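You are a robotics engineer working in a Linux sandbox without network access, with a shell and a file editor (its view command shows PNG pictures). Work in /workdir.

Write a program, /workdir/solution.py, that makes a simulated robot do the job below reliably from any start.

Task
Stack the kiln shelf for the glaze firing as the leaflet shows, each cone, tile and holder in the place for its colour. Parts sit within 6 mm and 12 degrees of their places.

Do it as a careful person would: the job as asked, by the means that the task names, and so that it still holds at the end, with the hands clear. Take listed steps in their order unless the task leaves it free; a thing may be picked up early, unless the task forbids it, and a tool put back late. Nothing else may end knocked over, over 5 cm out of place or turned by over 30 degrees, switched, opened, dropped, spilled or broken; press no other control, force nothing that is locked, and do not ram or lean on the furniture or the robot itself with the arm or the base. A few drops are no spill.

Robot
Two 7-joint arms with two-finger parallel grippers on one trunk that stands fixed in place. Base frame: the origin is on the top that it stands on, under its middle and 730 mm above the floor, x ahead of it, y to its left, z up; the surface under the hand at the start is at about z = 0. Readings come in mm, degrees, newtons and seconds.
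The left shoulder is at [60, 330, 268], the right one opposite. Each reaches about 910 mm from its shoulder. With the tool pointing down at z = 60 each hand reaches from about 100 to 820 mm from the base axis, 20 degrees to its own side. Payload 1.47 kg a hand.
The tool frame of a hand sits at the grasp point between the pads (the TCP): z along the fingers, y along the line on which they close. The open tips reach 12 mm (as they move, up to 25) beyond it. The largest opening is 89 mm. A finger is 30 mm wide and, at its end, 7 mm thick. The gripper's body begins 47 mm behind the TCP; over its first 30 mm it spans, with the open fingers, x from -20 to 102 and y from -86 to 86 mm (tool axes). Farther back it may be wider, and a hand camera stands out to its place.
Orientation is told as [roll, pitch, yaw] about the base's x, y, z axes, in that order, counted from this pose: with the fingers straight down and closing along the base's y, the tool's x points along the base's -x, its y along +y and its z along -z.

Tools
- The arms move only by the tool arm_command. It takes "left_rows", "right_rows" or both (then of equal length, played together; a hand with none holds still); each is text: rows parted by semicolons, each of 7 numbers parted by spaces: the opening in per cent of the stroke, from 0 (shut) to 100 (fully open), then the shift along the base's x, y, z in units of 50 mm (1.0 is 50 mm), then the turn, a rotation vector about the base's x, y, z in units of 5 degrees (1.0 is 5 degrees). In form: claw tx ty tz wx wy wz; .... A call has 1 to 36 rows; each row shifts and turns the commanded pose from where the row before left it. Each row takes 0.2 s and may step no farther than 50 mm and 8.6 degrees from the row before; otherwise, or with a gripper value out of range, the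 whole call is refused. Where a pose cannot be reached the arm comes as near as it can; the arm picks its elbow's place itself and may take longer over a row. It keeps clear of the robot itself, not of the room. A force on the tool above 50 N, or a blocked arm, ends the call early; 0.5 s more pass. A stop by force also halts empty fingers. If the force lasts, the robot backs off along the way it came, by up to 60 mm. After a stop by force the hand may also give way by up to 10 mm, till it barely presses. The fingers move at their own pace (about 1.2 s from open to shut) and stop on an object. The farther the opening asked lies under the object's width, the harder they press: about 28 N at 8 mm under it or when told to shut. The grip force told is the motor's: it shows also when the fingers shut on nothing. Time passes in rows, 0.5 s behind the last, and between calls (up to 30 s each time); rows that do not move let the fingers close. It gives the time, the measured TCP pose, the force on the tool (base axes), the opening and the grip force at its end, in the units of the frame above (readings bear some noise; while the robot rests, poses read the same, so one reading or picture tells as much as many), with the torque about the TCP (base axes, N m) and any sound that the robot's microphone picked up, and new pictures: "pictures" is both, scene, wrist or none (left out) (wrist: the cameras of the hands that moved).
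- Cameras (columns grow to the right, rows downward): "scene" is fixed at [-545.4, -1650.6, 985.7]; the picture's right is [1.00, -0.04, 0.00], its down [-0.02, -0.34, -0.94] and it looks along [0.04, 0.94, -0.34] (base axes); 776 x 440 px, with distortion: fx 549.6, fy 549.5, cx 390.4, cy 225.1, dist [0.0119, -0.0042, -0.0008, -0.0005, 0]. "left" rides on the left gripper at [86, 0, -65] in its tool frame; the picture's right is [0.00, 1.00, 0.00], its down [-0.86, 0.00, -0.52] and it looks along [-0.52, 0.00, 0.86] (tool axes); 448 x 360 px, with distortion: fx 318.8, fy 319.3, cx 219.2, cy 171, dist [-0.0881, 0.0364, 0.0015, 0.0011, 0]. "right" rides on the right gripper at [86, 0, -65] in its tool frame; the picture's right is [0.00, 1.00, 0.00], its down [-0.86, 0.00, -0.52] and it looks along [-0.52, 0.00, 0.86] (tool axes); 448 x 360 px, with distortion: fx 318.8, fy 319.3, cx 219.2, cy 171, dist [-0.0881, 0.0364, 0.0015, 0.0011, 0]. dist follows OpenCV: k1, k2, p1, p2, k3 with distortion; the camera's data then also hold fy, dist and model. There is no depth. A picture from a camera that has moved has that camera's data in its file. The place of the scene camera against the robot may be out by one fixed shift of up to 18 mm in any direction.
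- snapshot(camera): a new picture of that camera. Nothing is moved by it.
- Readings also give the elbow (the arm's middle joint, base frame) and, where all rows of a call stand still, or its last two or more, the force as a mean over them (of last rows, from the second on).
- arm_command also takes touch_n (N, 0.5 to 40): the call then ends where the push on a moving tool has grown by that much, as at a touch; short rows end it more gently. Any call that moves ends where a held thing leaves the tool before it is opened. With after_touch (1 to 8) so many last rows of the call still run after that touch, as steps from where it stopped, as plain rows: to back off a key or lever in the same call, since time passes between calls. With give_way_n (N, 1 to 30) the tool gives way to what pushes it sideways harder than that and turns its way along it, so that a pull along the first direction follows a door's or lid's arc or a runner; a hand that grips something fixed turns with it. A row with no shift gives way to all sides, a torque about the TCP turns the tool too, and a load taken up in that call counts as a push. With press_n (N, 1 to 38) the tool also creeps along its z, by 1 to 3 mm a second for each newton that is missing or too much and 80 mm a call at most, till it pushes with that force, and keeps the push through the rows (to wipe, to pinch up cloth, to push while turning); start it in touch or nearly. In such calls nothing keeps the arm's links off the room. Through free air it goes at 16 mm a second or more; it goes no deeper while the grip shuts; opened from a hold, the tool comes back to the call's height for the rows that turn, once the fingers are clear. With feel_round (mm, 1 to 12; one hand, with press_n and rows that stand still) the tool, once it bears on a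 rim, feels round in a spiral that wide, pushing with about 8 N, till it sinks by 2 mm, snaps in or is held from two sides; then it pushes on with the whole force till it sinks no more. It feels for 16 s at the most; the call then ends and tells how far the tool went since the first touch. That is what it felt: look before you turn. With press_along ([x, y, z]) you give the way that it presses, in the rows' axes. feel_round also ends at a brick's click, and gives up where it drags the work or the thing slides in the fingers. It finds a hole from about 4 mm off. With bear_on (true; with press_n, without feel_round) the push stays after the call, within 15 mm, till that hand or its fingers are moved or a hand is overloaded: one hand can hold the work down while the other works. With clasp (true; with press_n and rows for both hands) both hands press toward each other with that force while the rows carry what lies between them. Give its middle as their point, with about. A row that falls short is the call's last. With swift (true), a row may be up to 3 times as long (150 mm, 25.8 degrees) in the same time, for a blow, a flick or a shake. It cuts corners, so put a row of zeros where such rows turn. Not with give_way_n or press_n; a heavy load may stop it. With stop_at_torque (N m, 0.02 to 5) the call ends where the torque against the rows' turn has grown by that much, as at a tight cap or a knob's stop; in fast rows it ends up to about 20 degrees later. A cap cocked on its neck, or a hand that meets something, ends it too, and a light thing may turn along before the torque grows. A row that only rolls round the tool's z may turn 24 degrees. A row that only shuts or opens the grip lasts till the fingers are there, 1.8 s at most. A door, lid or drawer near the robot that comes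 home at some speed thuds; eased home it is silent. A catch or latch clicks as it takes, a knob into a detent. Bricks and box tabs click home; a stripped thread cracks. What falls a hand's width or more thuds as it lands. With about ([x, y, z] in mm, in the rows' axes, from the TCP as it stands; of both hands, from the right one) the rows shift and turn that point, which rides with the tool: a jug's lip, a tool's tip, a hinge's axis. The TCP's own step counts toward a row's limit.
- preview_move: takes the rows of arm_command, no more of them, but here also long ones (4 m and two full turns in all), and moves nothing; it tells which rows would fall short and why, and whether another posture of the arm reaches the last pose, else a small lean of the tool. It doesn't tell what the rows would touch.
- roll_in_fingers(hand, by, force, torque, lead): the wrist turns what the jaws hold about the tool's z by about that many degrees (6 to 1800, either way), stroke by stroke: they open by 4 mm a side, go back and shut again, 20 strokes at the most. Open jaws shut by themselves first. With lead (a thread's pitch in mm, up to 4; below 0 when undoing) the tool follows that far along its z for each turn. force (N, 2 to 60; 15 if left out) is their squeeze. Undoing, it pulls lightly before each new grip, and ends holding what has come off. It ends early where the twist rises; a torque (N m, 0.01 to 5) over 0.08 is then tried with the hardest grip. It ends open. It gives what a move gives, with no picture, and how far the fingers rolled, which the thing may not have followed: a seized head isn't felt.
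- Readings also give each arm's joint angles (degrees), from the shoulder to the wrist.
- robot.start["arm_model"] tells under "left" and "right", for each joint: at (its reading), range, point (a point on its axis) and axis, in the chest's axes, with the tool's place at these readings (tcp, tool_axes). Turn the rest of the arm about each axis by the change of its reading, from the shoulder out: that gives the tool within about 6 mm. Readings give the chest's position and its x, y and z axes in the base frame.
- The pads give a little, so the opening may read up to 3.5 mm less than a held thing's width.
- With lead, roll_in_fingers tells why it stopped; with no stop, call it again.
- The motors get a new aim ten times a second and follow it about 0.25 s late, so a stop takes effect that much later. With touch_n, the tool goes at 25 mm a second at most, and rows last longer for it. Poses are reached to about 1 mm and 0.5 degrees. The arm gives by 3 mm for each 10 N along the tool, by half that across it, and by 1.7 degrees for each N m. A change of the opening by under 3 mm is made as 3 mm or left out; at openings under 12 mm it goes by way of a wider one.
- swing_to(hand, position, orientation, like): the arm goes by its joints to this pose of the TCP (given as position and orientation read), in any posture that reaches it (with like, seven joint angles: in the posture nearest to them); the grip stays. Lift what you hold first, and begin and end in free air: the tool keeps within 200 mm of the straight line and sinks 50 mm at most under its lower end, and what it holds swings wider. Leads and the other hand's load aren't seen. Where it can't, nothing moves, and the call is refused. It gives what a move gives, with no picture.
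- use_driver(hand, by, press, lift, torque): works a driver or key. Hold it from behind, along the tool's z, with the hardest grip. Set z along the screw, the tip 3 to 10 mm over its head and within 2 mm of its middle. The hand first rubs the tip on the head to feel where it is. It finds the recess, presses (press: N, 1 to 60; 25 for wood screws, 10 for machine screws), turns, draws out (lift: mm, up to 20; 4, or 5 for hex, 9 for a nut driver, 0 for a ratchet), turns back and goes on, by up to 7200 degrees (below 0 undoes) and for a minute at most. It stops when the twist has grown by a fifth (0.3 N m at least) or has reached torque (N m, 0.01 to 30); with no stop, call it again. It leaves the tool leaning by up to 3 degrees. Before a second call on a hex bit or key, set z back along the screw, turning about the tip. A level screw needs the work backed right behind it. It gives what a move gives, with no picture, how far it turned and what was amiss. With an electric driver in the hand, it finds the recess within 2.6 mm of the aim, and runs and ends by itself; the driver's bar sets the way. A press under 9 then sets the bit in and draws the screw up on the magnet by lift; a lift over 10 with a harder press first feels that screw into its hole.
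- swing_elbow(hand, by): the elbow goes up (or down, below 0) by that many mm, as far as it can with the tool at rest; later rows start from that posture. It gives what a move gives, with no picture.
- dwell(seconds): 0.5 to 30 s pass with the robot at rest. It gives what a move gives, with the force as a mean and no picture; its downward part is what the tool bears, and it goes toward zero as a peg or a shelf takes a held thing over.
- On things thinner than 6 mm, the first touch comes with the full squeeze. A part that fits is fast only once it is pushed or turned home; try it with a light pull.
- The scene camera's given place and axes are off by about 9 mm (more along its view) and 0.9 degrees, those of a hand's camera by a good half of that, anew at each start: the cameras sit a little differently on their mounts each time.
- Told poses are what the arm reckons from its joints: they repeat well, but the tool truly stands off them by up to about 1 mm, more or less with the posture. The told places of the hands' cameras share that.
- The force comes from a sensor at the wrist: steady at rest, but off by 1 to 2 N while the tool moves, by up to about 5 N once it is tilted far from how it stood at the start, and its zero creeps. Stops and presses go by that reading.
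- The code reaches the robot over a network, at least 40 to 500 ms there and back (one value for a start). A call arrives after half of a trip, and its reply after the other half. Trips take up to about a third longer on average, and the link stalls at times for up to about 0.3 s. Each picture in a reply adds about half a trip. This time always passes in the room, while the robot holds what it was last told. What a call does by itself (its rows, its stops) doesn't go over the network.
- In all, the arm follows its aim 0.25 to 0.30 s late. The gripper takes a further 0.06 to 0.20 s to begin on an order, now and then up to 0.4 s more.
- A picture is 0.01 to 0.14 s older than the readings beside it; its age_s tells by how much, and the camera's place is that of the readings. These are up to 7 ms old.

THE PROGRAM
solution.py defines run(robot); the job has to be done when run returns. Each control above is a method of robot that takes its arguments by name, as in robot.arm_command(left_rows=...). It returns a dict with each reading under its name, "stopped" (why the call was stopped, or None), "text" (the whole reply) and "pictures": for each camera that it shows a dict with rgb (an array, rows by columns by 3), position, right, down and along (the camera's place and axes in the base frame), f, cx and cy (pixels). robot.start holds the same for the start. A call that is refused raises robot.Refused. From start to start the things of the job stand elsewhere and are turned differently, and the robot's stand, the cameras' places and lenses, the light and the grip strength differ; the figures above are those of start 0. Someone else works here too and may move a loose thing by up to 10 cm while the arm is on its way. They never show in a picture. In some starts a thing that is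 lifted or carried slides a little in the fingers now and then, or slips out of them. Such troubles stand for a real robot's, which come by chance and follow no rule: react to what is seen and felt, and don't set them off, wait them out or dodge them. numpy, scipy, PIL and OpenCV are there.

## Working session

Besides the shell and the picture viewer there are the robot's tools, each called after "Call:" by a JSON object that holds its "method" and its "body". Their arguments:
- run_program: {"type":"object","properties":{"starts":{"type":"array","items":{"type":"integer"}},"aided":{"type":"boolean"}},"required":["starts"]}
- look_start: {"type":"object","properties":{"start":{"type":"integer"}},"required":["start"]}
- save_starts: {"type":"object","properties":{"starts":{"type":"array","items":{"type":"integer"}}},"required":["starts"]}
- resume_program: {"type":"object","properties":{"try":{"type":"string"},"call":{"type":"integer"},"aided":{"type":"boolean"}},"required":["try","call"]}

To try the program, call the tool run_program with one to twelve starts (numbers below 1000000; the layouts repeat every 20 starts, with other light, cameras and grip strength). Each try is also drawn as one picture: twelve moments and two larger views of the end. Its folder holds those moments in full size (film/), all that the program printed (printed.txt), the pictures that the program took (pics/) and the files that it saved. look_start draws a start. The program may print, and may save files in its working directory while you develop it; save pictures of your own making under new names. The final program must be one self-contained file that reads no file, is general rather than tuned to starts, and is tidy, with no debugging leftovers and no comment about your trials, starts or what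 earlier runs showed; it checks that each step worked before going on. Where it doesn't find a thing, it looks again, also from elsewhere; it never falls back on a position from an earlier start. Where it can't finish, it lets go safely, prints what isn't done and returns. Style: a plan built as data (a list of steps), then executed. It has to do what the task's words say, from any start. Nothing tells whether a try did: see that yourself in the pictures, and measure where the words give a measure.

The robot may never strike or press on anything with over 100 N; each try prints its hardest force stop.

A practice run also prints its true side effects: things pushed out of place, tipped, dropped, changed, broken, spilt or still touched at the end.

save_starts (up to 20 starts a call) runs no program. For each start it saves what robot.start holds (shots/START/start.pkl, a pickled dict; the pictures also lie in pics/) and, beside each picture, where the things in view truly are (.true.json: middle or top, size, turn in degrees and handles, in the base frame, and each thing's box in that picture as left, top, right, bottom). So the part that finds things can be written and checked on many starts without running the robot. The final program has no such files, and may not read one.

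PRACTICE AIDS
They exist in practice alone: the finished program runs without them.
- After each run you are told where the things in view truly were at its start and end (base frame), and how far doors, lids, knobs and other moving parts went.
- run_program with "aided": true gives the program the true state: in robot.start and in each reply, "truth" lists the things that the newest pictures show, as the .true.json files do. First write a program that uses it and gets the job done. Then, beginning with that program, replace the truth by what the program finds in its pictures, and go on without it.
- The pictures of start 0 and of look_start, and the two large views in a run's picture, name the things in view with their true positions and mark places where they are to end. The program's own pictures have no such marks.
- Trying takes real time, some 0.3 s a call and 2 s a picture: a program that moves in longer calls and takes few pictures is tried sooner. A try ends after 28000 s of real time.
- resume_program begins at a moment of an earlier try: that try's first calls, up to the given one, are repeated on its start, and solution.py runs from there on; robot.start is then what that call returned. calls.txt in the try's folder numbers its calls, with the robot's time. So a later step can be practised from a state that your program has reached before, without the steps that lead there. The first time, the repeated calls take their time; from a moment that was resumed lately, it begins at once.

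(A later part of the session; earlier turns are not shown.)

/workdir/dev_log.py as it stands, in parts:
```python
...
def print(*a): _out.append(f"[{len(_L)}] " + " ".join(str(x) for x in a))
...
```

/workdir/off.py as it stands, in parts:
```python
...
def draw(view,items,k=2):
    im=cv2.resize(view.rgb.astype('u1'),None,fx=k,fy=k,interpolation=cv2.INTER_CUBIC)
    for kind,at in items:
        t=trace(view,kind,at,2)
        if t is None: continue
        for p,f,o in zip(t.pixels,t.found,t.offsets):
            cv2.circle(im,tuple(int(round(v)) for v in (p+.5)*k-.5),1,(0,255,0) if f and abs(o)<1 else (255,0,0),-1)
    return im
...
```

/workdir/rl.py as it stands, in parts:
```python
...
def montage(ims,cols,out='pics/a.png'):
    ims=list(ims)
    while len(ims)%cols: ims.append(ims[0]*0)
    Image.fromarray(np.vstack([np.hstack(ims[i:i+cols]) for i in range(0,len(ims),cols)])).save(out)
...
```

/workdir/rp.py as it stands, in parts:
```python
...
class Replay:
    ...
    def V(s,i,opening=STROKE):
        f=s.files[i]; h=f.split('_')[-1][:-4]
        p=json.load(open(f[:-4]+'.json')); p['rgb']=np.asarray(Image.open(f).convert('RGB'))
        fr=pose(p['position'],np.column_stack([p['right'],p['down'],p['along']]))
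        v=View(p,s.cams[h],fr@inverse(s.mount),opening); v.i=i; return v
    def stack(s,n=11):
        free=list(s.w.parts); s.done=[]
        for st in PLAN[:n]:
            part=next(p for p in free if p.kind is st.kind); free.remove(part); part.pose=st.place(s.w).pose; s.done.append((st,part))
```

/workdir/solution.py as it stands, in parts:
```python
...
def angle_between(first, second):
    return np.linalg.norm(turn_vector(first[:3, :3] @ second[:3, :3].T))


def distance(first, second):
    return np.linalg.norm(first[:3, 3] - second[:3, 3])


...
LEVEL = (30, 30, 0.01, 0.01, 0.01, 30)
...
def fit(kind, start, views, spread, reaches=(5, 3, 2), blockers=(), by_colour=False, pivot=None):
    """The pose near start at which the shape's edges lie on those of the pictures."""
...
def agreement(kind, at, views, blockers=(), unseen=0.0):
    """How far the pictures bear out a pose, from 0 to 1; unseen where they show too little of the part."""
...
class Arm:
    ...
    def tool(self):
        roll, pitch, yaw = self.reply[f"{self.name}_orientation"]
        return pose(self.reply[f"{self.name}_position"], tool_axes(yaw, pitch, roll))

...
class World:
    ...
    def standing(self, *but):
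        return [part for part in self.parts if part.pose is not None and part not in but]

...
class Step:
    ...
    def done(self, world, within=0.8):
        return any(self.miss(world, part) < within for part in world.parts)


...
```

Call:
{"method": "run_program", "body": {"starts": [5010,5011,5012,5013,5014,5015,5016,5017,5018,5019]}}

```text
start 5010: the program ran to its end; ended at 658 s after 244 calls; force stops 0; side effects: none; picture: runs/036_start5010/film.png
truly, at the start (base frame, mm): kiln prop middle [361.0, 232.0, 40.0], turned 149.0 degrees; kiln prop middle [382.0, 306.0, 40.0], turned 133.0 degrees; narrow kiln bat middle [463.0, 240.0, 27.0], turned -90.0 degrees; test setter middle [220.0, 211.0, 21.0], turned -47.0 degrees; pink witness cone middle [238.0, -180.0, 45.0], turned -90.0 degrees; yellow witness cone middle [238.0, -240.0, 45.0], turned -90.0 degrees; white witness cone middle [238.0, -120.0, 45.0], turned -90.0 degrees; pale blue glaze tile middle [318.0, -215.0, 42.0], turned -90.0 degrees; unfired blue phone holder middle [415.0, -139.0, 32.0], turned 89.0 degrees; pale green glaze tile middle [318.0, -145.0, 42.0], turned -90.0 degrees; unfired green phone holder middle [351.0, -286.0, 32.0], turned 88.0 degrees; marked kiln shelf middle [353.0, 25.0, 18.0], turned -90.0 degrees; kiln load ware board middle [353.0, 25.0, 11.0], turned -90.0 degrees; glaze load leaflet middle [630.0, 279.0, 133.0], turned -90.0 degrees
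truly, at the end (base frame, mm): kiln prop middle [413.0, -54.0, 52.0], turned 90.0 degrees; kiln prop middle [413.0, 106.0, 52.0], turned -90.0 degrees; narrow kiln bat middle [413.0, 27.0, 84.0], turned 90.0 degrees; test setter middle [298.0, 25.0, 33.0], turned -90.0 degrees; pink witness cone middle [298.0, 93.0, 66.0], turned -90.0 degrees; yellow witness cone middle [298.0, 62.0, 66.0], turned -90.0 degrees; white witness cone middle [299.0, 31.0, 66.0], turned -90.0 degrees; pale blue glaze tile middle [299.0, -5.0, 61.0], turned -90.0 degrees; unfired blue phone holder middle [413.0, 25.0, 44.0], turned -91.0 degrees; pale green glaze tile middle [299.0, -39.0, 61.0], turned -90.0 degrees; unfired green phone holder middle [413.0, 26.0, 109.0], turned -91.0 degrees; stout former middle [428.0, -649.0, 21.0], turned -90.0 degrees; former rest middle [428.0, -670.0, 6.0], turned -90.0 degrees; black tray middle [238.0, -725.0, 15.0], turned -90.0 degrees; glaze load leaflet middle [630.0, 279.0, 133.0], turned -90.0 degrees
The shelf is stacked.

start 5011: the program ran to its end; ended at 766 s after 278 calls; force stops 0; side effects: none; picture: runs/036_start5011/film.png
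truly, at the start (base frame, mm): kiln prop middle [327.0, 134.0, 40.0], turned 23.0 degrees; kiln prop middle [328.0, 261.0, 40.0], turned -96.0 degrees; narrow kiln bat middle [463.0, 190.0, 27.0], turned -90.0 degrees; test setter middle [253.0, 193.0, 21.0], turned -90.0 degrees; pink witness cone middle [238.0, -230.0, 45.0], turned -90.0 degrees; yellow witness cone middle [238.0, -290.0, 45.0], turned -90.0 degrees; white witness cone middle [238.0, -170.0, 45.0], turned -90.0 degrees; pale blue glaze tile middle [318.0, -265.0, 42.0], turned -90.0 degrees; unfired blue phone holder middle [428.0, -186.0, 32.0], turned -90.0 degrees; pale green glaze tile middle [318.0, -195.0, 42.0], turned -90.0 degrees; unfired green phone holder middle [486.0, -283.0, 32.0], turned 100.0 degrees; marked kiln shelf middle [353.0, -25.0, 18.0], turned -90.0 degrees; kiln load ware board middle [353.0, -25.0, 11.0], turned -90.0 degrees; glaze load leaflet middle [628.0, 245.0, 133.0], turned -90.0 degrees
truly, at the end (base frame, mm): kiln prop middle [414.0, -104.0, 52.0], turned 90.0 degrees; kiln prop middle [412.0, 55.0, 52.0], turned -90.0 degrees; narrow kiln bat middle [412.0, -25.0, 84.0], turned -90.0 degrees; test setter middle [297.0, -26.0, 33.0], turned -90.0 degrees; pink witness cone middle [297.0, 41.0, 66.0], turned -90.0 degrees; yellow witness cone middle [297.0, 10.0, 66.0], turned -90.0 degrees; white witness cone middle [297.0, -20.0, 66.0], turned -90.0 degrees; pale blue glaze tile middle [297.0, -56.0, 61.0], turned -90.0 degrees; unfired blue phone holder middle [414.0, -25.0, 44.0], turned -90.0 degrees; pale green glaze tile middle [298.0, -90.0, 61.0], turned -90.0 degrees; unfired green phone holder middle [412.0, -25.0, 109.0], turned -90.0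 degrees; stout former middle [428.0, -699.0, 21.0], turned -90.0 degrees; former rest middle [428.0, -720.0, 6.0], turned -90.0 degrees
The shelf is stacked.

start 5012: the program ran to its end; ended at 794 s after 287 calls; force stops 0; side effects: none; picture: runs/036_start5012/film.png
truly, at the start (base frame, mm): kiln prop middle [358.0, 368.0, 40.0], turned -52.0 degrees; kiln prop middle [369.0, 265.0, 40.0], turned -54.0 degrees; narrow kiln bat middle [463.0, 290.0, 27.0], turned -90.0 degrees; test setter middle [218.0, 287.0, 21.0], turned 136.0 degrees; pink witness cone middle [238.0, -130.0, 45.0], turned -90.0 degrees; yellow witness cone middle [238.0, -190.0, 45.0], turned -90.0 degrees; white witness cone middle [238.0, -70.0, 45.0], turned -90.0 degrees; unfired blue phone holder middle [410.0, -137.0, 32.0], turned 20.0 degrees; pale green glaze tile middle [318.0, -95.0, 42.0], turned -90.0 degrees; unfired green phone holder middle [504.0, -231.0, 32.0], turned 179.0 degrees; marked kiln shelf middle [353.0, 75.0, 18.0], turned -90.0 degrees; kiln load ware board middle [353.0, 75.0, 11.0], turned -90.0 degrees; glaze load leaflet middle [628.0, 345.0, 133.0], turned -90.0 degrees; stout former middle [428.0, -599.0, 21.0], turned -90.0 degrees; former rest middle [428.0, -620.0, 6.0], turned -90.0 degrees
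truly, at the end (base frame, mm): kiln prop middle [413.0, 156.0, 52.0], turned -90.0 degrees; kiln prop middle [413.0, -6.0, 52.0], turned -89.0 degrees; narrow kiln bat middle [413.0, 74.0, 84.0], turned 90.0 degrees; test setter middle [297.0, 76.0, 33.0], turned -90.0 degrees; pink witness cone middle [298.0, 143.0, 66.0], turned -90.0 degrees; yellow witness cone middle [297.0, 113.0, 66.0], turned -90.0 degrees; white witness cone middle [297.0, 82.0, 66.0], turned -91.0 degrees; pale blue glaze tile middle [296.0, 46.0, 61.0], turned 90.0 degrees; unfired blue phone holder middle [414.0, 75.0, 44.0], turned -90.0 degrees; pale green glaze tile middle [296.0, 12.0, 61.0], turned 89.0 degrees; unfired green phone holder middle [412.0, 76.0, 109.0], turned -90.0 degrees; stout former middle [428.0, -599.0, 21.0], turned -90.0 degrees; former rest middle [428.0, -620.0, 6.0], turned -90.0 degrees; black tray middle [238.0, -675.0, 15.0], turned -90.0 degrees; glaze load leaflet middle [628.0, 345.0, 133.0], turned -90.0 degrees
Trouble: the right arm stopped in row 6 (right hand): the held thing left the tool; the commanded pose is now the measured one
The shelf is stacked.

start 5013: the program ran to its end; ended at 647 s after 242 calls; force stops 0; side effects: none; picture: runs/036_start5013/film.png
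truly, at the start (base frame, mm): kiln prop middle [329.0, 269.0, 40.0], turned -132.0 degrees; kiln prop middle [379.0, 349.0, 40.0], turned -91.0 degrees; narrow kiln bat middle [463.0, 340.0, 27.0], turned -90.0 degrees; test setter middle [199.0, 345.0, 21.0], turned -55.0 degrees; pink witness cone middle [238.0, -80.0, 45.0], turned -90.0 degrees; yellow witness cone middle [238.0, -140.0, 45.0], turned -90.0 degrees; white witness cone middle [238.0, -20.0, 45.0], turned -90.0 degrees; pale blue glaze tile middle [318.0, -115.0, 42.0], turned -90.0 degrees; unfired blue phone holder middle [491.0, -83.0, 32.0], turned -19.0 degrees; pale green glaze tile middle [318.0, -45.0, 42.0], turned -90.0 degrees; unfired green phone holder middle [473.0, -179.0, 32.0], turned 80.0 degrees; marked kiln shelf middle [353.0, 125.0, 18.0], turned -90.0 degrees; kiln load ware board middle [353.0, 125.0, 11.0], turned -90.0 degrees; glaze load leaflet middle [629.0, 393.0, 133.0], turned -90.0 degrees
truly, at the end (base frame, mm): kiln prop middle [413.0, 45.0, 52.0], turned 90.0 degrees; kiln prop middle [413.0, 206.0, 52.0], turned 90.0 degrees; narrow kiln bat middle [413.0, 127.0, 84.0], turned -90.0 degrees; test setter middle [296.0, 125.0, 33.0], turned -89.0 degrees; pink witness cone middle [295.0, 193.0, 66.0], turned -89.0 degrees; yellow witness cone middle [295.0, 162.0, 66.0], turned -90.0 degrees; white witness cone middle [296.0, 130.0, 66.0], turned -89.0 degrees; pale blue glaze tile middle [296.0, 95.0, 61.0], turned 91.0 degrees; unfired blue phone holder middle [413.0, 125.0, 44.0], turned -90.0 degrees; pale green glaze tile middle [298.0, 61.0, 61.0], turned -89.0 degrees; unfired green phone holder middle [414.0, 126.0, 109.0], turned -90.0 degrees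; stout former middle [428.0, -549.0, 21.0], turned -90.0 degrees; former rest middle [428.0, -570.0, 6.0], turned -90.0 degrees; black tray middle [238.0, -625.0, 15.0], turned -90.0 degrees; glaze load leaflet middle [629.0, 393.0, 133.0], turned -90.0 degrees
The shelf is stacked.

start 5014: the program ran to its end; ended at 743 s after 263 calls; force stops 0; side effects: none; picture: runs/036_start5014/film.png
truly, at the start (base frame, mm): kiln prop middle [368.0, 188.0, 40.0], turned -80.0 degrees; kiln prop middle [370.0, 322.0, 40.0], turned -62.0 degrees; narrow kiln bat middle [463.0, 240.0, 27.0], turned -90.0 degrees; test setter middle [221.0, 223.0, 21.0], turned -26.0 degrees; white witness cone middle [238.0, -120.0, 45.0], turned -90.0 degrees; pale blue glaze tile middle [318.0, -215.0, 42.0], turned -90.0 degrees; unfired blue phone holder middle [195.0, -52.0, 32.0], turned 152.0 degrees; pale green glaze tile middle [318.0, -145.0, 42.0], turned -90.0 degrees; unfired green phone holder middle [525.0, -151.0, 30.0], turned 31.0 degrees; glaze load leaflet middle [628.0, 295.0, 133.0], turned -90.0 degrees; marked kiln shelf middle [353.0, 25.0, 18.0], turned -90.0 degrees; kiln load ware board middle [353.0, 25.0, 11.0], turned -90.0 degrees
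truly, at the end (base frame, mm): kiln prop middle [414.0, 107.0, 52.0], turned 90.0 degrees; narrow kiln bat middle [414.0, 24.0, 84.0], turned 90.0 degrees; test setter middle [299.0, 25.0, 33.0], turned -90.0 degrees; pink witness cone middle [298.0, 94.0, 66.0], turned -90.0 degrees; yellow witness cone middle [299.0, 62.0, 66.0], turned -89.0 degrees; white witness cone middle [299.0, 32.0, 66.0], turned -90.0 degrees; pale blue glaze tile middle [300.0, -5.0, 61.0], turned -90.0 degrees; unfired blue phone holder middle [413.0, 26.0, 44.0], turned -90.0 degrees; pale green glaze tile middle [300.0, -38.0, 61.0], turned -90.0 degrees; unfired green phone holder middle [413.0, 25.0, 109.0], turned -90.0 degrees; stout former middle [428.0, -649.0, 21.0], turned -90.0 degrees; former rest middle [428.0, -670.0, 6.0], turned -90.0 degrees; black tray middle [238.0, -725.0, 15.0], turned -90.0 degrees; glaze load leaflet middle [628.0, 295.0, 133.0], turned -90.0 degrees
The shelf is stacked.

start 5015: the program ran to its end; ended at 723 s after 277 calls; force stops 0; side effects: none; picture: runs/036_start5015/film.png
truly, at the start (base frame, mm): kiln prop middle [332.0, 83.0, 40.0], turned -108.0 degrees; narrow kiln bat middle [413.0, 140.0, 27.0], turned -90.0 degrees; test setter middle [144.0, 83.0, 21.0], turned -102.0 degrees; pink witness cone middle [188.0, -280.0, 45.0], turned -90.0 degrees; yellow witness cone middle [188.0, -340.0, 45.0], turned -90.0 degrees; white witness cone middle [188.0, -220.0, 45.0], turned -90.0 degrees; pale blue glaze tile middle [268.0, -315.0, 42.0], turned -90.0 degrees; unfired blue phone holder middle [353.0, -298.0, 32.0], turned 42.0 degrees; pale green glaze tile middle [268.0, -245.0, 42.0], turned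 -90.0 degrees; unfired green phone holder middle [290.0, -406.0, 30.0], turned -83.0 degrees; marked kiln shelf middle [303.0, -75.0, 18.0], turned -90.0 degrees; kiln load ware board middle [303.0, -75.0, 11.0], turned -90.0 degrees; glaze load leaflet middle [578.0, 195.0, 133.0], turned -90.0 degrees; stout former middle [378.0, -749.0, 21.0], turned -90.0 degrees
truly, at the end (base frame, mm): kiln prop middle [362.0, -155.0, 52.0], turned 90.0 degrees; kiln prop middle [364.0, 5.0, 52.0], turned 90.0 degrees; narrow kiln bat middle [364.0, -74.0, 84.0], turned -90.0 degrees; test setter middle [249.0, -75.0, 33.0], turned -90.0 degrees; pink witness cone middle [250.0, -7.0, 66.0], turned -90.0 degrees; yellow witness cone middle [250.0, -37.0, 66.0], turned -90.0 degrees; white witness cone middle [250.0, -69.0, 66.0], turned -90.0 degrees; pale blue glaze tile middle [250.0, -104.0, 61.0], turned -90.0 degrees; unfired blue phone holder middle [364.0, -76.0, 44.0], turned -90.0 degrees; pale green glaze tile middle [250.0, -138.0, 61.0], turned -90.0 degrees; unfired green phone holder middle [364.0, -75.0, 109.0], turned -90.0 degrees; stout former middle [378.0, -749.0, 21.0], turned -90.0 degrees; glaze load leaflet middle [578.0, 195.0, 133.0], turned -90.0 degrees
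The shelf is stacked.

start 5016: the program ran to its end; ended at 655 s after 240 calls; force stops 0; side effects: none; picture: runs/036_start5016/film.png
truly, at the start (base frame, mm): kiln prop middle [349.0, 148.0, 40.0], turned -32.0 degrees; kiln prop middle [353.0, 257.0, 40.0], turned 16.0 degrees; narrow kiln bat middle [463.0, 190.0, 27.0], turned -90.0 degrees; test setter middle [253.0, 193.0, 21.0], turned -90.0 degrees; pink witness cone middle [238.0, -230.0, 45.0], turned -90.0 degrees; yellow witness cone middle [238.0, -290.0, 45.0], turned -90.0 degrees; white witness cone middle [238.0, -170.0, 45.0], turned -90.0 degrees; pale blue glaze tile middle [318.0, -265.0, 42.0], turned -90.0 degrees; unfired blue phone holder middle [473.0, -215.0, 32.0], turned -102.0 degrees; pale green glaze tile middle [318.0, -195.0, 42.0], turned -90.0 degrees; unfired green phone holder middle [491.0, -353.0, 31.0], turned 26.0 degrees; marked kiln shelf middle [353.0, -25.0, 18.0], turned -90.0 degrees; kiln load ware board middle [353.0, -25.0, 11.0], turned -90.0 degrees; glaze load leaflet middle [628.0, 245.0, 133.0], turned -90.0 degrees
truly, at the end (base frame, mm): kiln prop middle [413.0, -105.0, 52.0], turned 90.0 degrees; kiln prop middle [413.0, 55.0, 52.0], turned -90.0 degrees; narrow kiln bat middle [414.0, -24.0, 84.0], turned -90.0 degrees; test setter middle [298.0, -24.0, 33.0], turned -90.0 degrees; pink witness cone middle [299.0, 43.0, 66.0], turned -89.0 degrees; yellow witness cone middle [298.0, 13.0, 66.0], turned -90.0 degrees; white witness cone middle [298.0, -18.0, 66.0], turned -90.0 degrees; pale blue glaze tile middle [298.0, -54.0, 61.0], turned -90.0 degrees; unfired blue phone holder middle [414.0, -24.0, 44.0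], turned -90.0 degrees; pale green glaze tile middle [298.0, -88.0, 61.0], turned -91.0 degrees; unfired green phone holder middle [414.0, -25.0, 109.0], turned -89.0 degrees; stout former middle [428.0, -699.0, 21.0], turned -90.0 degrees; former rest middle [428.0, -720.0, 6.0], turned -90.0 degrees
The shelf is stacked.

start 5017: the program ran to its end; ended at 853 s after 298 calls; force stops 0; side effects: none; picture: runs/036_start5017/film.png
truly, at the start (base frame, mm): kiln prop middle [358.0, 170.0, 40.0], turned -90.0 degrees; kiln prop middle [357.0, 307.0, 40.0], turned 31.0 degrees; narrow kiln bat middle [463.0, 240.0, 27.0], turned -90.0 degrees; test setter middle [253.0, 243.0, 21.0], turned -90.0 degrees; pale blue glaze tile middle [318.0, -215.0, 42.0], turned -90.0 degrees; unfired blue phone holder middle [383.0, -130.0, 32.0], turned 83.0 degrees; pale green glaze tile middle [318.0, -145.0, 42.0], turned -90.0 degrees; unfired green phone holder middle [468.0, -294.0, 32.0], turned -33.0 degrees; marked kiln shelf middle [353.0, 25.0, 18.0], turned -90.0 degrees; kiln load ware board middle [353.0, 25.0, 11.0], turned -90.0 degrees; glaze load leaflet middle [629.0, 289.0, 133.0], turned -90.0 degrees
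truly, at the end (base frame, mm): kiln prop middle [414.0, 106.0, 52.0], turned 90.0 degrees; narrow kiln bat middle [414.0, 25.0, 84.0], turned 90.0 degrees; test setter middle [296.0, 26.0, 33.0], turned -91.0 degrees; pink witness cone middle [297.0, 93.0, 66.0], turned -89.0 degrees; yellow witness cone middle [297.0, 63.0, 66.0], turned -91.0 degrees; white witness cone middle [297.0, 31.0, 66.0], turned -91.0 degrees; pale blue glaze tile middle [296.0, -4.0, 61.0], turned -91.0 degrees; pale green glaze tile middle [295.0, -38.0, 61.0], turned 89.0 degrees; unfired green phone holder middle [412.0, 26.0, 109.0], turned -89.0 degrees; stout former middle [428.0, -649.0, 21.0], turned -90.0 degrees; former rest middle [428.0, -670.0, 6.0], turned -90.0 degrees; black tray middle [238.0, -725.0, 15.0], turned -90.0 degrees; glaze load leaflet middle [629.0, 289.0, 133.0], turned -90.0 degrees
The shelf is stacked.

start 5018: the program ran to its end; ended at 710 s after 260 calls; force stops 0; side effects: none; picture: runs/036_start5018/film.png
truly, at the start (base frame, mm): kiln prop middle [374.0, 204.0, 40.0], turned -73.0 degrees; kiln prop middle [370.0, 311.0, 40.0], turned -93.0 degrees; narrow kiln bat middle [463.0, 240.0, 27.0], turned -90.0 degrees; test setter middle [200.0, 161.0, 21.0], turned -92.0 degrees; pink witness cone middle [238.0, -180.0, 45.0], turned -90.0 degrees; yellow witness cone middle [238.0, -240.0, 45.0], turned -90.0 degrees; white witness cone middle [238.0, -120.0, 45.0], turned -90.0 degrees; pale blue glaze tile middle [318.0, -215.0, 42.0], turned -90.0 degrees; unfired blue phone holder middle [418.0, -194.0, 32.0], turned 92.0 degrees; pale green glaze tile middle [318.0, -145.0, 42.0], turned -90.0 degrees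; unfired green phone holder middle [407.0, -311.0, 28.0], turned 88.0 degrees; marked kiln shelf middle [353.0, 25.0, 18.0], turned -90.0 degrees; kiln load ware board middle [353.0, 25.0, 11.0], turned -90.0 degrees; glaze load leaflet middle [628.0, 295.0, 133.0], turned -90.0 degrees
truly, at the end (base frame, mm): kiln prop middle [412.0, -56.0, 52.0], turned -90.0 degrees; kiln prop middle [412.0, 105.0, 52.0], turned 90.0 degrees; narrow kiln bat middle [412.0, 23.0, 84.0], turned 90.0 degrees; test setter middle [297.0, 25.0, 33.0], turned -90.0 degrees; pink witness cone middle [296.0, 93.0, 66.0], turned -90.0 degrees; yellow witness cone middle [297.0, 62.0, 66.0], turned -90.0 degrees; white witness cone middle [297.0, 32.0, 66.0], turned -90.0 degrees; pale blue glaze tile middle [298.0, -5.0, 61.0], turned -90.0 degrees; unfired blue phone holder middle [413.0, 25.0, 44.0], turned -90.0 degrees; pale green glaze tile middle [298.0, -39.0, 61.0], turned -90.0 degrees; unfired green phone holder middle [413.0, 25.0, 109.0], turned -90.0 degrees; stout former middle [428.0, -649.0, 21.0], turned -90.0 degrees; former rest middle [428.0, -670.0, 6.0], turned -90.0 degrees; black tray middle [238.0, -725.0, 15.0], turned -90.0 degrees; glaze load leaflet middle [628.0, 295.0, 133.0], turned -90.0 degrees
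Trouble: the blue holder is not between the fingers
The shelf is stacked.

start 5019: the program ran to its end; ended at 671 s after 258 calls; force stops 0; side effects: none; picture: runs/036_start5019/film.png
truly, at the start (base frame, mm): kiln prop middle [308.0, 170.0, 40.0], turned -90.0 degrees; kiln prop middle [325.0, 301.0, 40.0], turned -56.0 degrees; narrow kiln bat middle [413.0, 240.0, 27.0], turned -90.0 degrees; test setter middle [161.0, 208.0, 21.0], turned 27.0 degrees; pink witness cone middle [188.0, -180.0, 45.0], turned -90.0 degrees; yellow witness cone middle [188.0, -240.0, 45.0], turned -90.0 degrees; white witness cone middle [188.0, -120.0, 45.0], turned -90.0 degrees; pale blue glaze tile middle [268.0, -215.0, 42.0], turned -90.0 degrees; unfired blue phone holder middle [388.0, -192.0, 32.0], turned 81.0 degrees; pale green glaze tile middle [268.0, -145.0, 42.0], turned -90.0 degrees; unfired green phone holder middle [287.0, -279.0, 32.0], turned 16.0 degrees; marked kiln shelf middle [303.0, 25.0, 18.0], turned -90.0 degrees; kiln load ware board middle [303.0, 25.0, 11.0], turned -90.0 degrees; glaze load leaflet middle [578.0, 295.0, 133.0], turned -90.0 degrees; stout former middle [378.0, -649.0, 21.0], turned -90.0 degrees
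truly, at the end (base frame, mm): kiln prop middle [363.0, -54.0, 52.0], turned 90.0 degrees; kiln prop middle [364.0, 104.0, 52.0], turned -90.0 degrees; narrow kiln bat middle [363.0, 26.0, 84.0], turned 90.0 degrees; test setter middle [248.0, 26.0, 33.0], turned -90.0 degrees; pink witness cone middle [248.0, 94.0, 66.0], turned -90.0 degrees; yellow witness cone middle [248.0, 63.0, 66.0], turned -90.0 degrees; white witness cone middle [248.0, 33.0, 66.0], turned -90.0 degrees; pale blue glaze tile middle [248.0, -4.0, 61.0], turned -91.0 degrees; unfired blue phone holder middle [363.0, 26.0, 44.0], turned -90.0 degrees; pale green glaze tile middle [248.0, -38.0, 61.0], turned 90.0 degrees; unfired green phone holder middle [363.0, 25.0, 109.0], turned -89.0 degrees; stout former middle [378.0, -649.0, 21.0], turned -90.0 degrees; glaze load leaflet middle [578.0, 295.0, 133.0], turned -90.0 degrees; former rest middle [378.0, -670.0, 6.0], turned -90.0 degrees; black tray middle [188.0, -725.0, 15.0], turned -90.0 degrees
Trouble: the left arm fell short
The shelf is stacked.
```

Call:
{"method": "run_program", "body": {"starts": [5020,5021,5022,5023,5024,5025,5026,5027,5028,5029]}}

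```text
start 5020: the program ran to its end; ended at 821 s after 317 calls; force stops 0; side effects: none; picture: runs/037_start5020/film.png
truly, at the start (base frame, mm): kiln prop middle [383.0, 340.0, 40.0], turned -96.0 degrees; kiln prop middle [380.0, 214.0, 40.0], turned -108.0 degrees; narrow kiln bat middle [463.0, 240.0, 27.0], turned -90.0 degrees; pink witness cone middle [238.0, -180.0, 45.0], turned -90.0 degrees; yellow witness cone middle [238.0, -240.0, 45.0], turned -90.0 degrees; white witness cone middle [238.0, -120.0, 45.0], turned -90.0 degrees; pale blue glaze tile middle [318.0, -215.0, 42.0], turned -90.0 degrees; unfired blue phone holder middle [418.0, -162.0, 32.0], turned 14.0 degrees; pale green glaze tile middle [318.0, -145.0, 42.0], turned -90.0 degrees; unfired green phone holder middle [504.0, -27.0, 32.0], turned 104.0 degrees; marked kiln shelf middle [353.0, 25.0, 18.0], turned -90.0 degrees; kiln load ware board middle [353.0, 25.0, 11.0], turned -90.0 degrees; glaze load leaflet middle [628.0, 295.0, 133.0], turned -90.0 degrees
truly, at the end (base frame, mm): kiln prop middle [414.0, 106.0, 52.0], turned -90.0 degrees; kiln prop middle [412.0, -55.0, 52.0], turned 91.0 degrees; narrow kiln bat middle [412.0, 27.0, 84.0], turned -90.0 degrees; test setter middle [297.0, 25.0, 33.0], turned -90.0 degrees; pink witness cone middle [297.0, 94.0, 66.0], turned -90.0 degrees; yellow witness cone middle [297.0, 62.0, 66.0], turned -90.0 degrees; white witness cone middle [298.0, 32.0, 66.0], turned -89.0 degrees; pale blue glaze tile middle [298.0, -5.0, 61.0], turned -89.0 degrees; unfired blue phone holder middle [413.0, 25.0, 44.0], turned -90.0 degrees; pale green glaze tile middle [298.0, -39.0, 61.0], turned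 -90.0 degrees; unfired green phone holder middle [412.0, 27.0, 109.0], turned -91.0 degrees; stout former middle [428.0, -649.0, 21.0], turned -90.0 degrees; former rest middle [428.0, -670.0, 6.0], turned -90.0 degrees; black tray middle [238.0, -725.0, 15.0], turned -90.0 degrees; glaze load leaflet middle [628.0, 295.0, 133.0], turned -90.0 degrees
Trouble: the left arm stopped in row 10 (left hand): the held thing left the tool; the commanded pose is now the measured one
The shelf is stacked.

start 5021: the program ran to its end; ended at 636 s after 244 calls; force stops 0; side effects: none; picture: runs/037_start5021/film.png
truly, at the start (base frame, mm): kiln prop middle [340.0, 168.0, 40.0], turned -64.0 degrees; kiln prop middle [341.0, 307.0, 40.0], turned -106.0 degrees; narrow kiln bat middle [463.0, 240.0, 27.0], turned -90.0 degrees; test setter middle [204.0, 1.0, 21.0], turned -81.0 degrees; pink witness cone middle [238.0, -180.0, 45.0], turned -90.0 degrees; yellow witness cone middle [238.0, -240.0, 45.0], turned -90.0 degrees; white witness cone middle [238.0, -120.0, 45.0], turned -90.0 degrees; pale blue glaze tile middle [318.0, -215.0, 42.0], turned -90.0 degrees; unfired blue phone holder middle [428.0, -136.0, 32.0], turned -90.0 degrees; pale green glaze tile middle [318.0, -145.0, 42.0], turned -90.0 degrees; unfired green phone holder middle [461.0, -231.0, 32.0], turned -77.0 degrees; marked kiln shelf middle [353.0, 25.0, 18.0], turned -90.0 degrees; kiln load ware board middle [353.0, 25.0, 11.0], turned -90.0 degrees; glaze load leaflet middle [628.0, 295.0, 133.0], turned -90.0 degrees
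truly, at the end (base frame, mm): kiln prop middle [413.0, -55.0, 52.0], turned -90.0 degrees; kiln prop middle [414.0, 105.0, 52.0], turned 90.0 degrees; narrow kiln bat middle [415.0, 26.0, 84.0], turned 90.0 degrees; test setter middle [297.0, 25.0, 33.0], turned -90.0 degrees; pink witness cone middle [297.0, 93.0, 66.0], turned -90.0 degrees; yellow witness cone middle [298.0, 62.0, 66.0], turned -90.0 degrees; white witness cone middle [298.0, 30.0, 66.0], turned -90.0 degrees; pale blue glaze tile middle [298.0, -5.0, 61.0], turned -90.0 degrees; unfired blue phone holder middle [412.0, 26.0, 44.0], turned -90.0 degrees; pale green glaze tile middle [298.0, -39.0, 61.0], turned -90.0 degrees; unfired green phone holder middle [412.0, 26.0, 109.0], turned -89.0 degrees; stout former middle [428.0, -649.0, 21.0], turned -90.0 degrees; former rest middle [428.0, -670.0, 6.0], turned -90.0 degrees; black tray middle [238.0, -725.0, 15.0], turned -90.0 degrees; glaze load leaflet middle [628.0, 295.0, 133.0], turned -90.0 degrees
The shelf is stacked.

start 5022: the program ran to its end; ended at 731 s after 259 calls; force stops 0; side effects: none; picture: runs/037_start5022/film.png
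truly, at the start (base frame, mm): kiln prop middle [378.0, 195.0, 40.0], turned -139.0 degrees; kiln prop middle [386.0, 80.0, 40.0], turned -174.0 degrees; narrow kiln bat middle [463.0, 140.0, 27.0], turned -90.0 degrees; test setter middle [197.0, 132.0, 21.0], turned -76.0 degrees; pink witness cone middle [238.0, -280.0, 45.0], turned -90.0 degrees; yellow witness cone middle [238.0, -340.0, 45.0], turned -90.0 degrees; white witness cone middle [238.0, -220.0, 45.0], turned -90.0 degrees; pale blue glaze tile middle [318.0, -315.0, 42.0], turned -90.0 degrees; unfired blue phone holder middle [492.0, -259.0, 32.0], turned -103.0 degrees; pale green glaze tile middle [318.0, -245.0, 42.0], turned -90.0 degrees; unfired green phone holder middle [526.0, -112.0, 29.0], turned 100.0 degrees; glaze load leaflet middle [628.0, 195.0, 133.0], turned -90.0 degrees; marked kiln shelf middle [353.0, -75.0, 18.0], turned -90.0 degrees; kiln load ware board middle [353.0, -75.0, 11.0], turned -90.0 degrees
truly, at the end (base frame, mm): kiln prop middle [412.0, 4.0, 52.0], turned -90.0 degrees; kiln prop middle [414.0, -155.0, 52.0], turned -90.0 degrees; narrow kiln bat middle [413.0, -75.0, 84.0], turned -90.0 degrees; test setter middle [297.0, -75.0, 33.0], turned -90.0 degrees; pink witness cone middle [298.0, -8.0, 66.0], turned -90.0 degrees; yellow witness cone middle [298.0, -38.0, 66.0], turned -90.0 degrees; white witness cone middle [297.0, -69.0, 66.0], turned -90.0 degrees; pale blue glaze tile middle [298.0, -105.0, 61.0], turned -90.0 degrees; unfired blue phone holder middle [414.0, -74.0, 44.0], turned -90.0 degrees; pale green glaze tile middle [297.0, -139.0, 61.0], turned -91.0 degrees; unfired green phone holder middle [413.0, -75.0, 109.0], turned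 -90.0 degrees; stout former middle [428.0, -749.0, 21.0], turned -90.0 degrees
Trouble: the green holder is not between the fingers
The shelf is stacked.

start 5023: the program ran to its end; ended at 785 s after 298 calls; force stops 0; side effects: none; picture: runs/037_start5023/film.png
truly, at the start (base frame, mm): kiln prop middle [302.0, 173.0, 40.0], turned 41.0 degrees; kiln prop middle [290.0, 273.0, 40.0], turned 68.0 degrees; narrow kiln bat middle [413.0, 190.0, 27.0], turned -90.0 degrees; test setter middle [145.0, 188.0, 21.0], turned -134.0 degrees; pink witness cone middle [188.0, -230.0, 45.0], turned -90.0 degrees; yellow witness cone middle [188.0, -290.0, 45.0], turned -90.0 degrees; white witness cone middle [188.0, -170.0, 45.0], turned -90.0 degrees; pale blue glaze tile middle [268.0, -265.0, 42.0], turned -90.0 degrees; unfired blue phone holder middle [378.0, -186.0, 32.0], turned -90.0 degrees; pale green glaze tile middle [268.0, -195.0, 42.0], turned -90.0 degrees; unfired green phone holder middle [474.0, -86.0, 30.0], turned 95.0 degrees; glaze load leaflet middle [579.0, 217.0, 133.0], turned -90.0 degrees; marked kiln shelf middle [303.0, -25.0, 18.0], turned -90.0 degrees; kiln load ware board middle [303.0, -25.0, 11.0], turned -90.0 degrees
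truly, at the end (base frame, mm): kiln prop middle [363.0, -105.0, 52.0], turned 90.0 degrees; kiln prop middle [363.0, 54.0, 52.0], turned -90.0 degrees; narrow kiln bat middle [363.0, -25.0, 84.0], turned 90.0 degrees; test setter middle [248.0, -24.0, 33.0], turned -90.0 degrees; pink witness cone middle [248.0, 43.0, 66.0], turned -90.0 degrees; yellow witness cone middle [248.0, 12.0, 66.0], turned -90.0 degrees; white witness cone middle [248.0, -19.0, 66.0], turned -90.0 degrees; pale blue glaze tile middle [248.0, -54.0, 61.0], turned -90.0 degrees; unfired blue phone holder middle [363.0, -23.0, 44.0], turned -90.0 degrees; pale green glaze tile middle [249.0, -88.0, 61.0], turned -90.0 degrees; unfired green phone holder middle [362.0, -23.0, 109.0], turned -90.0 degrees; stout former middle [378.0, -699.0, 21.0], turned -90.0 degrees; former rest middle [378.0, -720.0, 6.0], turned -90.0 degrees; glaze load leaflet middle [579.0, 217.0, 133.0], turned -90.0 degrees
Trouble: the right arm stopped in row 8 (right hand): the held thing left the tool; the commanded pose is now the measured one
The shelf is stacked.

start 5024: the program ran to its end; ended at 639 s after 241 calls; force stops 0; side effects: none; picture: runs/037_start5024/film.png
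truly, at the start (base frame, mm): kiln prop middle [347.0, 397.0, 40.0], turned 163.0 degrees; kiln prop middle [361.0, 272.0, 40.0], turned -144.0 degrees; narrow kiln bat middle [463.0, 340.0, 27.0], turned -90.0 degrees; test setter middle [207.0, 234.0, 21.0], turned -88.0 degrees; pink witness cone middle [238.0, -80.0, 45.0], turned -90.0 degrees; yellow witness cone middle [238.0, -140.0, 45.0], turned -90.0 degrees; white witness cone middle [238.0, -20.0, 45.0], turned -90.0 degrees; pale blue glaze tile middle [318.0, -115.0, 42.0], turned -90.0 degrees; unfired blue phone holder middle [428.0, -36.0, 32.0], turned -90.0 degrees; pale green glaze tile middle [318.0, -45.0, 42.0], turned -90.0 degrees; unfired green phone holder middle [395.0, -147.0, 32.0], turned 111.0 degrees; marked kiln shelf middle [353.0, 125.0, 18.0], turned -90.0 degrees; kiln load ware board middle [353.0, 125.0, 11.0], turned -90.0 degrees; glaze load leaflet middle [628.0, 395.0, 133.0], turned -90.0 degrees
truly, at the end (base frame, mm): kiln prop middle [414.0, 205.0, 52.0], turned -90.0 degrees; kiln prop middle [414.0, 46.0, 52.0], turned 90.0 degrees; narrow kiln bat middle [413.0, 124.0, 84.0], turned -90.0 degrees; test setter middle [298.0, 125.0, 33.0], turned -90.0 degrees; pink witness cone middle [299.0, 193.0, 66.0], turned -91.0 degrees; yellow witness cone middle [299.0, 161.0, 66.0], turned -90.0 degrees; white witness cone middle [299.0, 131.0, 66.0], turned -90.0 degrees; pale blue glaze tile middle [298.0, 95.0, 61.0], turned -90.0 degrees; unfired blue phone holder middle [415.0, 126.0, 44.0], turned -90.0 degrees; pale green glaze tile middle [299.0, 61.0, 61.0], turned 90.0 degrees; unfired green phone holder middle [413.0, 125.0, 109.0], turned -91.0 degrees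; stout former middle [428.0, -549.0, 21.0], turned -90.0 degrees; former rest middle [428.0, -570.0, 6.0], turned -90.0 degrees; black tray middle [238.0, -625.0, 15.0], turned -90.0 degrees; glaze load leaflet middle [628.0, 395.0, 133.0], turned -90.0 degrees
The shelf is stacked.

start 5025: the program ran to its end; ended at 762 s after 263 calls; force stops 0; side effects: none; picture: runs/037_start5025/film.png
truly, at the start (base frame, mm): kiln prop middle [306.0, 283.0, 40.0], turned 75.0 degrees; kiln prop middle [331.0, 124.0, 40.0], turned -76.0 degrees; narrow kiln bat middle [413.0, 190.0, 27.0], turned -90.0 degrees; test setter middle [203.0, 193.0, 21.0], turned -90.0 degrees; pink witness cone middle [188.0, -230.0, 45.0], turned -90.0 degrees; yellow witness cone middle [188.0, -290.0, 45.0], turned -90.0 degrees; white witness cone middle [188.0, -170.0, 45.0], turned -90.0 degrees; pale blue glaze tile middle [268.0, -265.0, 42.0], turned -90.0 degrees; unfired blue phone holder middle [378.0, -186.0, 32.0], turned -90.0 degrees; pale green glaze tile middle [268.0, -195.0, 42.0], turned -90.0 degrees; unfired green phone holder middle [414.0, -299.0, 32.0], turned -105.0 degrees; glaze load leaflet middle [578.0, 245.0, 133.0], turned -90.0 degrees; marked kiln shelf middle [303.0, -25.0, 18.0], turned -90.0 degrees; kiln load ware board middle [303.0, -25.0, 11.0], turned -90.0 degrees
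truly, at the end (base frame, mm): kiln prop middle [364.0, 55.0, 52.0], turned 90.0 degrees; kiln prop middle [363.0, -104.0, 52.0], turned -90.0 degrees; narrow kiln bat middle [364.0, -24.0, 84.0], turned 90.0 degrees; test setter middle [248.0, -24.0, 33.0], turned -90.0 degrees; pink witness cone middle [248.0, 44.0, 66.0], turned -90.0 degrees; yellow witness cone middle [248.0, 13.0, 66.0], turned -90.0 degrees; white witness cone middle [248.0, -17.0, 66.0], turned -90.0 degrees; pale blue glaze tile middle [249.0, -53.0, 61.0], turned -90.0 degrees; unfired blue phone holder middle [363.0, -24.0, 44.0], turned -90.0 degrees; pale green glaze tile middle [249.0, -88.0, 61.0], turned -90.0 degrees; unfired green phone holder middle [363.0, -24.0, 109.0], turned -90.0 degrees; stout former middle [378.0, -699.0, 21.0], turned -90.0 degrees; glaze load leaflet middle [578.0, 245.0, 133.0], turned -90.0 degrees; former rest middle [378.0, -720.0, 6.0], turned -90.0 degrees
The shelf is stacked.

start 5026: the program ran to its end; ended at 740 s after 240 calls; force stops 0; side effects: none; picture: runs/037_start5026/film.png
truly, at the start (base frame, mm): kiln prop middle [383.0, 301.0, 40.0], turned 171.0 degrees; kiln prop middle [361.0, 191.0, 40.0], turned 30.0 degrees; narrow kiln bat middle [463.0, 240.0, 27.0], turned -90.0 degrees; test setter middle [226.0, 222.0, 21.0], turned 21.0 degrees; white witness cone middle [238.0, -120.0, 45.0], turned -90.0 degrees; pale blue glaze tile middle [318.0, -215.0, 42.0], turned -90.0 degrees; unfired blue phone holder middle [407.0, -122.0, 32.0], turned -179.0 degrees; pale green glaze tile middle [318.0, -145.0, 42.0], turned -90.0 degrees; unfired green phone holder middle [496.0, -308.0, 29.0],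 turned 172.0 degrees; marked kiln shelf middle [353.0, 25.0, 18.0], turned -90.0 degrees; kiln load ware board middle [353.0, 25.0, 11.0], turned -90.0 degrees; glaze load leaflet middle [628.0, 295.0, 133.0], turned -90.0 degrees
truly, at the end (base frame, mm): kiln prop middle [413.0, 106.0, 52.0], turned 90.0 degrees; kiln prop middle [413.0, -56.0, 52.0], turned -90.0 degrees; narrow kiln bat middle [413.0, 25.0, 84.0], turned 90.0 degrees; test setter middle [297.0, 27.0, 33.0], turned -91.0 degrees; pink witness cone middle [299.0, 95.0, 66.0], turned -90.0 degrees; yellow witness cone middle [298.0, 63.0, 66.0], turned -91.0 degrees; white witness cone middle [298.0, 33.0, 66.0], turned -91.0 degrees; pale blue glaze tile middle [297.0, -3.0, 61.0], turned -91.0 degrees; unfired blue phone holder middle [413.0, 25.0, 44.0], turned -90.0 degrees; pale green glaze tile middle [296.0, -38.0, 61.0], turned -91.0 degrees; unfired green phone holder middle [413.0, 26.0, 109.0], turned -90.0 degrees; stout former middle [428.0, -649.0, 21.0], turned -90.0 degrees; former rest middle [428.0, -670.0, 6.0], turned -90.0 degrees; black tray middle [238.0, -725.0, 15.0], turned -90.0 degrees; glaze load leaflet middle [628.0, 295.0, 133.0], turned -90.0 degrees
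The shelf is stacked.

start 5027: the program ran to its end; ended at 712 s after 256 calls; force stops 0; side effects: none; picture: runs/037_start5027/film.png
truly, at the start (base frame, mm): kiln prop middle [373.0, 202.0, 40.0], turned -115.0 degrees; kiln prop middle [331.0, 261.0, 40.0], turned 68.0 degrees; narrow kiln bat middle [463.0, 240.0, 27.0], turned -90.0 degrees; test setter middle [253.0, 243.0, 21.0], turned -90.0 degrees; pink witness cone middle [238.0, -180.0, 45.0], turned -90.0 degrees; yellow witness cone middle [238.0, -240.0, 45.0], turned -90.0 degrees; white witness cone middle [238.0, -120.0, 45.0], turned -90.0 degrees; pale blue glaze tile middle [318.0, -215.0, 42.0], turned -90.0 degrees; unfired blue phone holder middle [428.0, -136.0, 32.0], turned -90.0 degrees; pale green glaze tile middle [318.0, -145.0, 42.0], turned -90.0 degrees; unfired green phone holder middle [509.0, -226.0, 32.0], turned -80.0 degrees; glaze load leaflet middle [628.0, 295.0, 133.0], turned -90.0 degrees; marked kiln shelf middle [353.0, 25.0, 18.0], turned -90.0 degrees; kiln load ware board middle [353.0, 25.0, 11.0], turned -90.0 degrees
truly, at the end (base frame, mm): kiln prop middle [414.0, -55.0, 52.0], turned -90.0 degrees; kiln prop middle [413.0, 105.0, 52.0], turned 90.0 degrees; narrow kiln bat middle [414.0, 25.0, 84.0], turned 90.0 degrees; test setter middle [299.0, 24.0, 33.0], turned -90.0 degrees; pink witness cone middle [298.0, 92.0, 66.0], turned -90.0 degrees; yellow witness cone middle [299.0, 61.0, 66.0], turned -89.0 degrees; white witness cone middle [299.0, 31.0, 66.0], turned -89.0 degrees; pale blue glaze tile middle [299.0, -5.0, 61.0], turned -90.0 degrees; unfired blue phone holder middle [413.0, 25.0, 44.0], turned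 -90.0 degrees; pale green glaze tile middle [299.0, -40.0, 61.0], turned -90.0 degrees; unfired green phone holder middle [413.0, 26.0, 109.0], turned -90.0 degrees; stout former middle [428.0, -649.0, 21.0], turned -90.0 degrees; former rest middle [428.0, -670.0, 6.0], turned -90.0 degrees; black tray middle [238.0, -725.0, 15.0], turned -90.0 degrees; glaze load leaflet middle [628.0, 295.0, 133.0], turned -90.0 degrees
The shelf is stacked.

start 5028: the program ran to its end; ended at 703 s after 277 calls; force stops 0; side effects: none; picture: runs/037_start5028/film.png
truly, at the start (base frame, mm): kiln prop middle [308.0, 120.0, 40.0], turned -90.0 degrees; kiln prop middle [349.0, 186.0, 40.0], turned -26.0 degrees; narrow kiln bat middle [413.0, 190.0, 27.0], turned -90.0 degrees; test setter middle [169.0, 136.0, 21.0], turned -5.0 degrees; pink witness cone middle [188.0, -230.0, 45.0], turned -90.0 degrees; white witness cone middle [188.0, -170.0, 45.0], turned -90.0 degrees; unfired blue phone holder middle [378.0, -186.0, 32.0], turned -90.0 degrees; pale green glaze tile middle [268.0, -195.0, 42.0], turned -90.0 degrees; unfired green phone holder middle [474.0, -165.0, 30.0], turned 80.0 degrees; glaze load leaflet middle [578.0, 245.0, 133.0], turned -90.0 degrees; marked kiln shelf middle [303.0, -25.0, 18.0], turned -90.0 degrees; kiln load ware board middle [303.0, -25.0, 11.0], turned -90.0 degrees
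truly, at the end (base frame, mm): kiln prop middle [363.0, -105.0, 52.0], turned -90.0 degrees; kiln prop middle [365.0, 56.0, 52.0], turned -90.0 degrees; narrow kiln bat middle [363.0, -24.0, 84.0], turned 90.0 degrees; test setter middle [248.0, -24.0, 33.0], turned -90.0 degrees; pink witness cone middle [249.0, 43.0, 66.0], turned -90.0 degrees; yellow witness cone middle [248.0, 13.0, 66.0], turned -90.0 degrees; white witness cone middle [248.0, -19.0, 66.0], turned -90.0 degrees; pale blue glaze tile middle [249.0, -53.0, 61.0], turned -90.0 degrees; unfired blue phone holder middle [364.0, -25.0, 44.0], turned -91.0 degrees; pale green glaze tile middle [249.0, -88.0, 61.0], turned -90.0 degrees; unfired green phone holder middle [363.0, -24.0, 109.0], turned -89.0 degrees; stout former middle [378.0, -699.0, 21.0], turned -90.0 degrees; glaze load leaflet middle [578.0, 245.0, 133.0], turned -90.0 degrees; former rest middle [378.0, -720.0, 6.0], turned -90.0 degrees
The shelf is stacked.

start 5029: the program ran to its end; ended at 689 s after 255 calls; force stops 0; side effects: none; picture: runs/037_start5029/film.png
truly, at the start (base frame, mm): kiln prop middle [358.0, 170.0, 40.0], turned -90.0 degrees; kiln prop middle [370.0, 305.0, 40.0], turned -126.0 degrees; narrow kiln bat middle [463.0, 240.0, 27.0], turned -90.0 degrees; pink witness cone middle [238.0, -180.0, 45.0], turned -90.0 degrees; yellow witness cone middle [238.0, -240.0, 45.0], turned -90.0 degrees; white witness cone middle [238.0, -120.0, 45.0], turned -90.0 degrees; pale blue glaze tile middle [318.0, -215.0, 42.0], turned -90.0 degrees; unfired blue phone holder middle [430.0, -128.0, 32.0], turned -84.0 degrees; pale green glaze tile middle [318.0, -145.0, 42.0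], turned -90.0 degrees; unfired green phone holder middle [378.0, -304.0, 31.0], turned 145.0 degrees; glaze load leaflet middle [629.0, 259.0, 133.0], turned -89.0 degrees; marked kiln shelf middle [353.0, 25.0, 18.0], turned -90.0 degrees; kiln load ware board middle [353.0, 25.0, 11.0], turned -90.0 degrees
truly, at the end (base frame, mm): kiln prop middle [412.0, -55.0, 52.0], turned 90.0 degrees; kiln prop middle [412.0, 106.0, 52.0], turned -90.0 degrees; narrow kiln bat middle [412.0, 25.0, 84.0], turned 89.0 degrees; test setter middle [298.0, 25.0, 33.0], turned -90.0 degrees; pink witness cone middle [297.0, 93.0, 66.0], turned -90.0 degrees; yellow witness cone middle [297.0, 61.0, 66.0], turned -90.0 degrees; white witness cone middle [299.0, 31.0, 66.0], turned -90.0 degrees; pale blue glaze tile middle [299.0, -5.0, 61.0], turned -90.0 degrees; unfired blue phone holder middle [414.0, 25.0, 44.0], turned -90.0 degrees; pale green glaze tile middle [299.0, -39.0, 61.0], turned -90.0 degrees; unfired green phone holder middle [413.0, 27.0, 109.0], turned -90.0 degrees; stout former middle [428.0, -649.0, 21.0], turned -90.0 degrees; former rest middle [428.0, -670.0, 6.0], turned -90.0 degrees; black tray middle [238.0, -725.0, 15.0], turned -90.0 degrees; glaze load leaflet middle [629.0, 259.0, 133.0], turned -89.0 degrees
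Trouble: the blue holder is not between the fingers
The shelf is stacked.
```

```bash
cd /workdir && cat > t_e2.py <<'E'
from rp import *
ims=[]
for run in ('036_start5014','036_start5017'):
    R=Replay(run); R.stack(); w=R.w; ids=list(R.files)[-8:]; views=[R.V(i) for i in ids]; out=[]
    for st,p in R.done[:3]:
        at=fit(p.kind.shaded,p.pose,views,LEVEL,(6,4,2,2),w.standing(p))
        out.append(f"{p.kind.name} {distance(at,p.pose):.1f}mm {angle_between(at,p.pose):.0f}deg ({agreement(p.kind.shaded,at,views,w.standing(p)):.2f})")
    print(run,'; '.join(out))
    ims+=[draw(v,[],0.6) for v in views[-4:]]
# the looks after each move in 5017
vs=[R.V(i) for i in R.files]
ims+=[draw(v,[],0.6) for a,v,b in zip(vs[14:],vs[15:],vs[16:]) if v.tool[2,3]-a.tool[2,3]>70 and b.tool[2,3]>150][:20]
montage(ims,7)
E
python t_e2.py; md5sum solution.py old/final_c.py runs/037_start5029/solution.py; cat runs/03[67]_*/printed.txt | cut -c1-75 | sed 's/in row [0-9]*//' | sort | uniq -c
```

```text
036_start5014 prop 1.3mm 0deg (0.78); prop 2.1mm 1deg (0.40); blue holder 0.2mm 1deg (0.80)
036_start5017 prop 1.1mm 0deg (0.59); prop 0.1mm 0deg (0.65); blue holder 1.3mm 1deg (0.80)
f81f9bbbde9c5b5e3a0a3b3378e2036a  solution.py
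f81f9bbbde9c5b5e3a0a3b3378e2036a  old/final_c.py
f81f9bbbde9c5b5e3a0a3b3378e2036a  runs/037_start5029/solution.py
     20 The shelf is stacked.
      2 Trouble: the blue holder is not between the fingers
      1 Trouble: the green holder is not between the fingers
      1 Trouble: the left arm fell short
      1 Trouble: the left arm stopped  (left hand): the held thing left th
      2 Trouble: the right arm stopped  (right hand): the held thing left t
```

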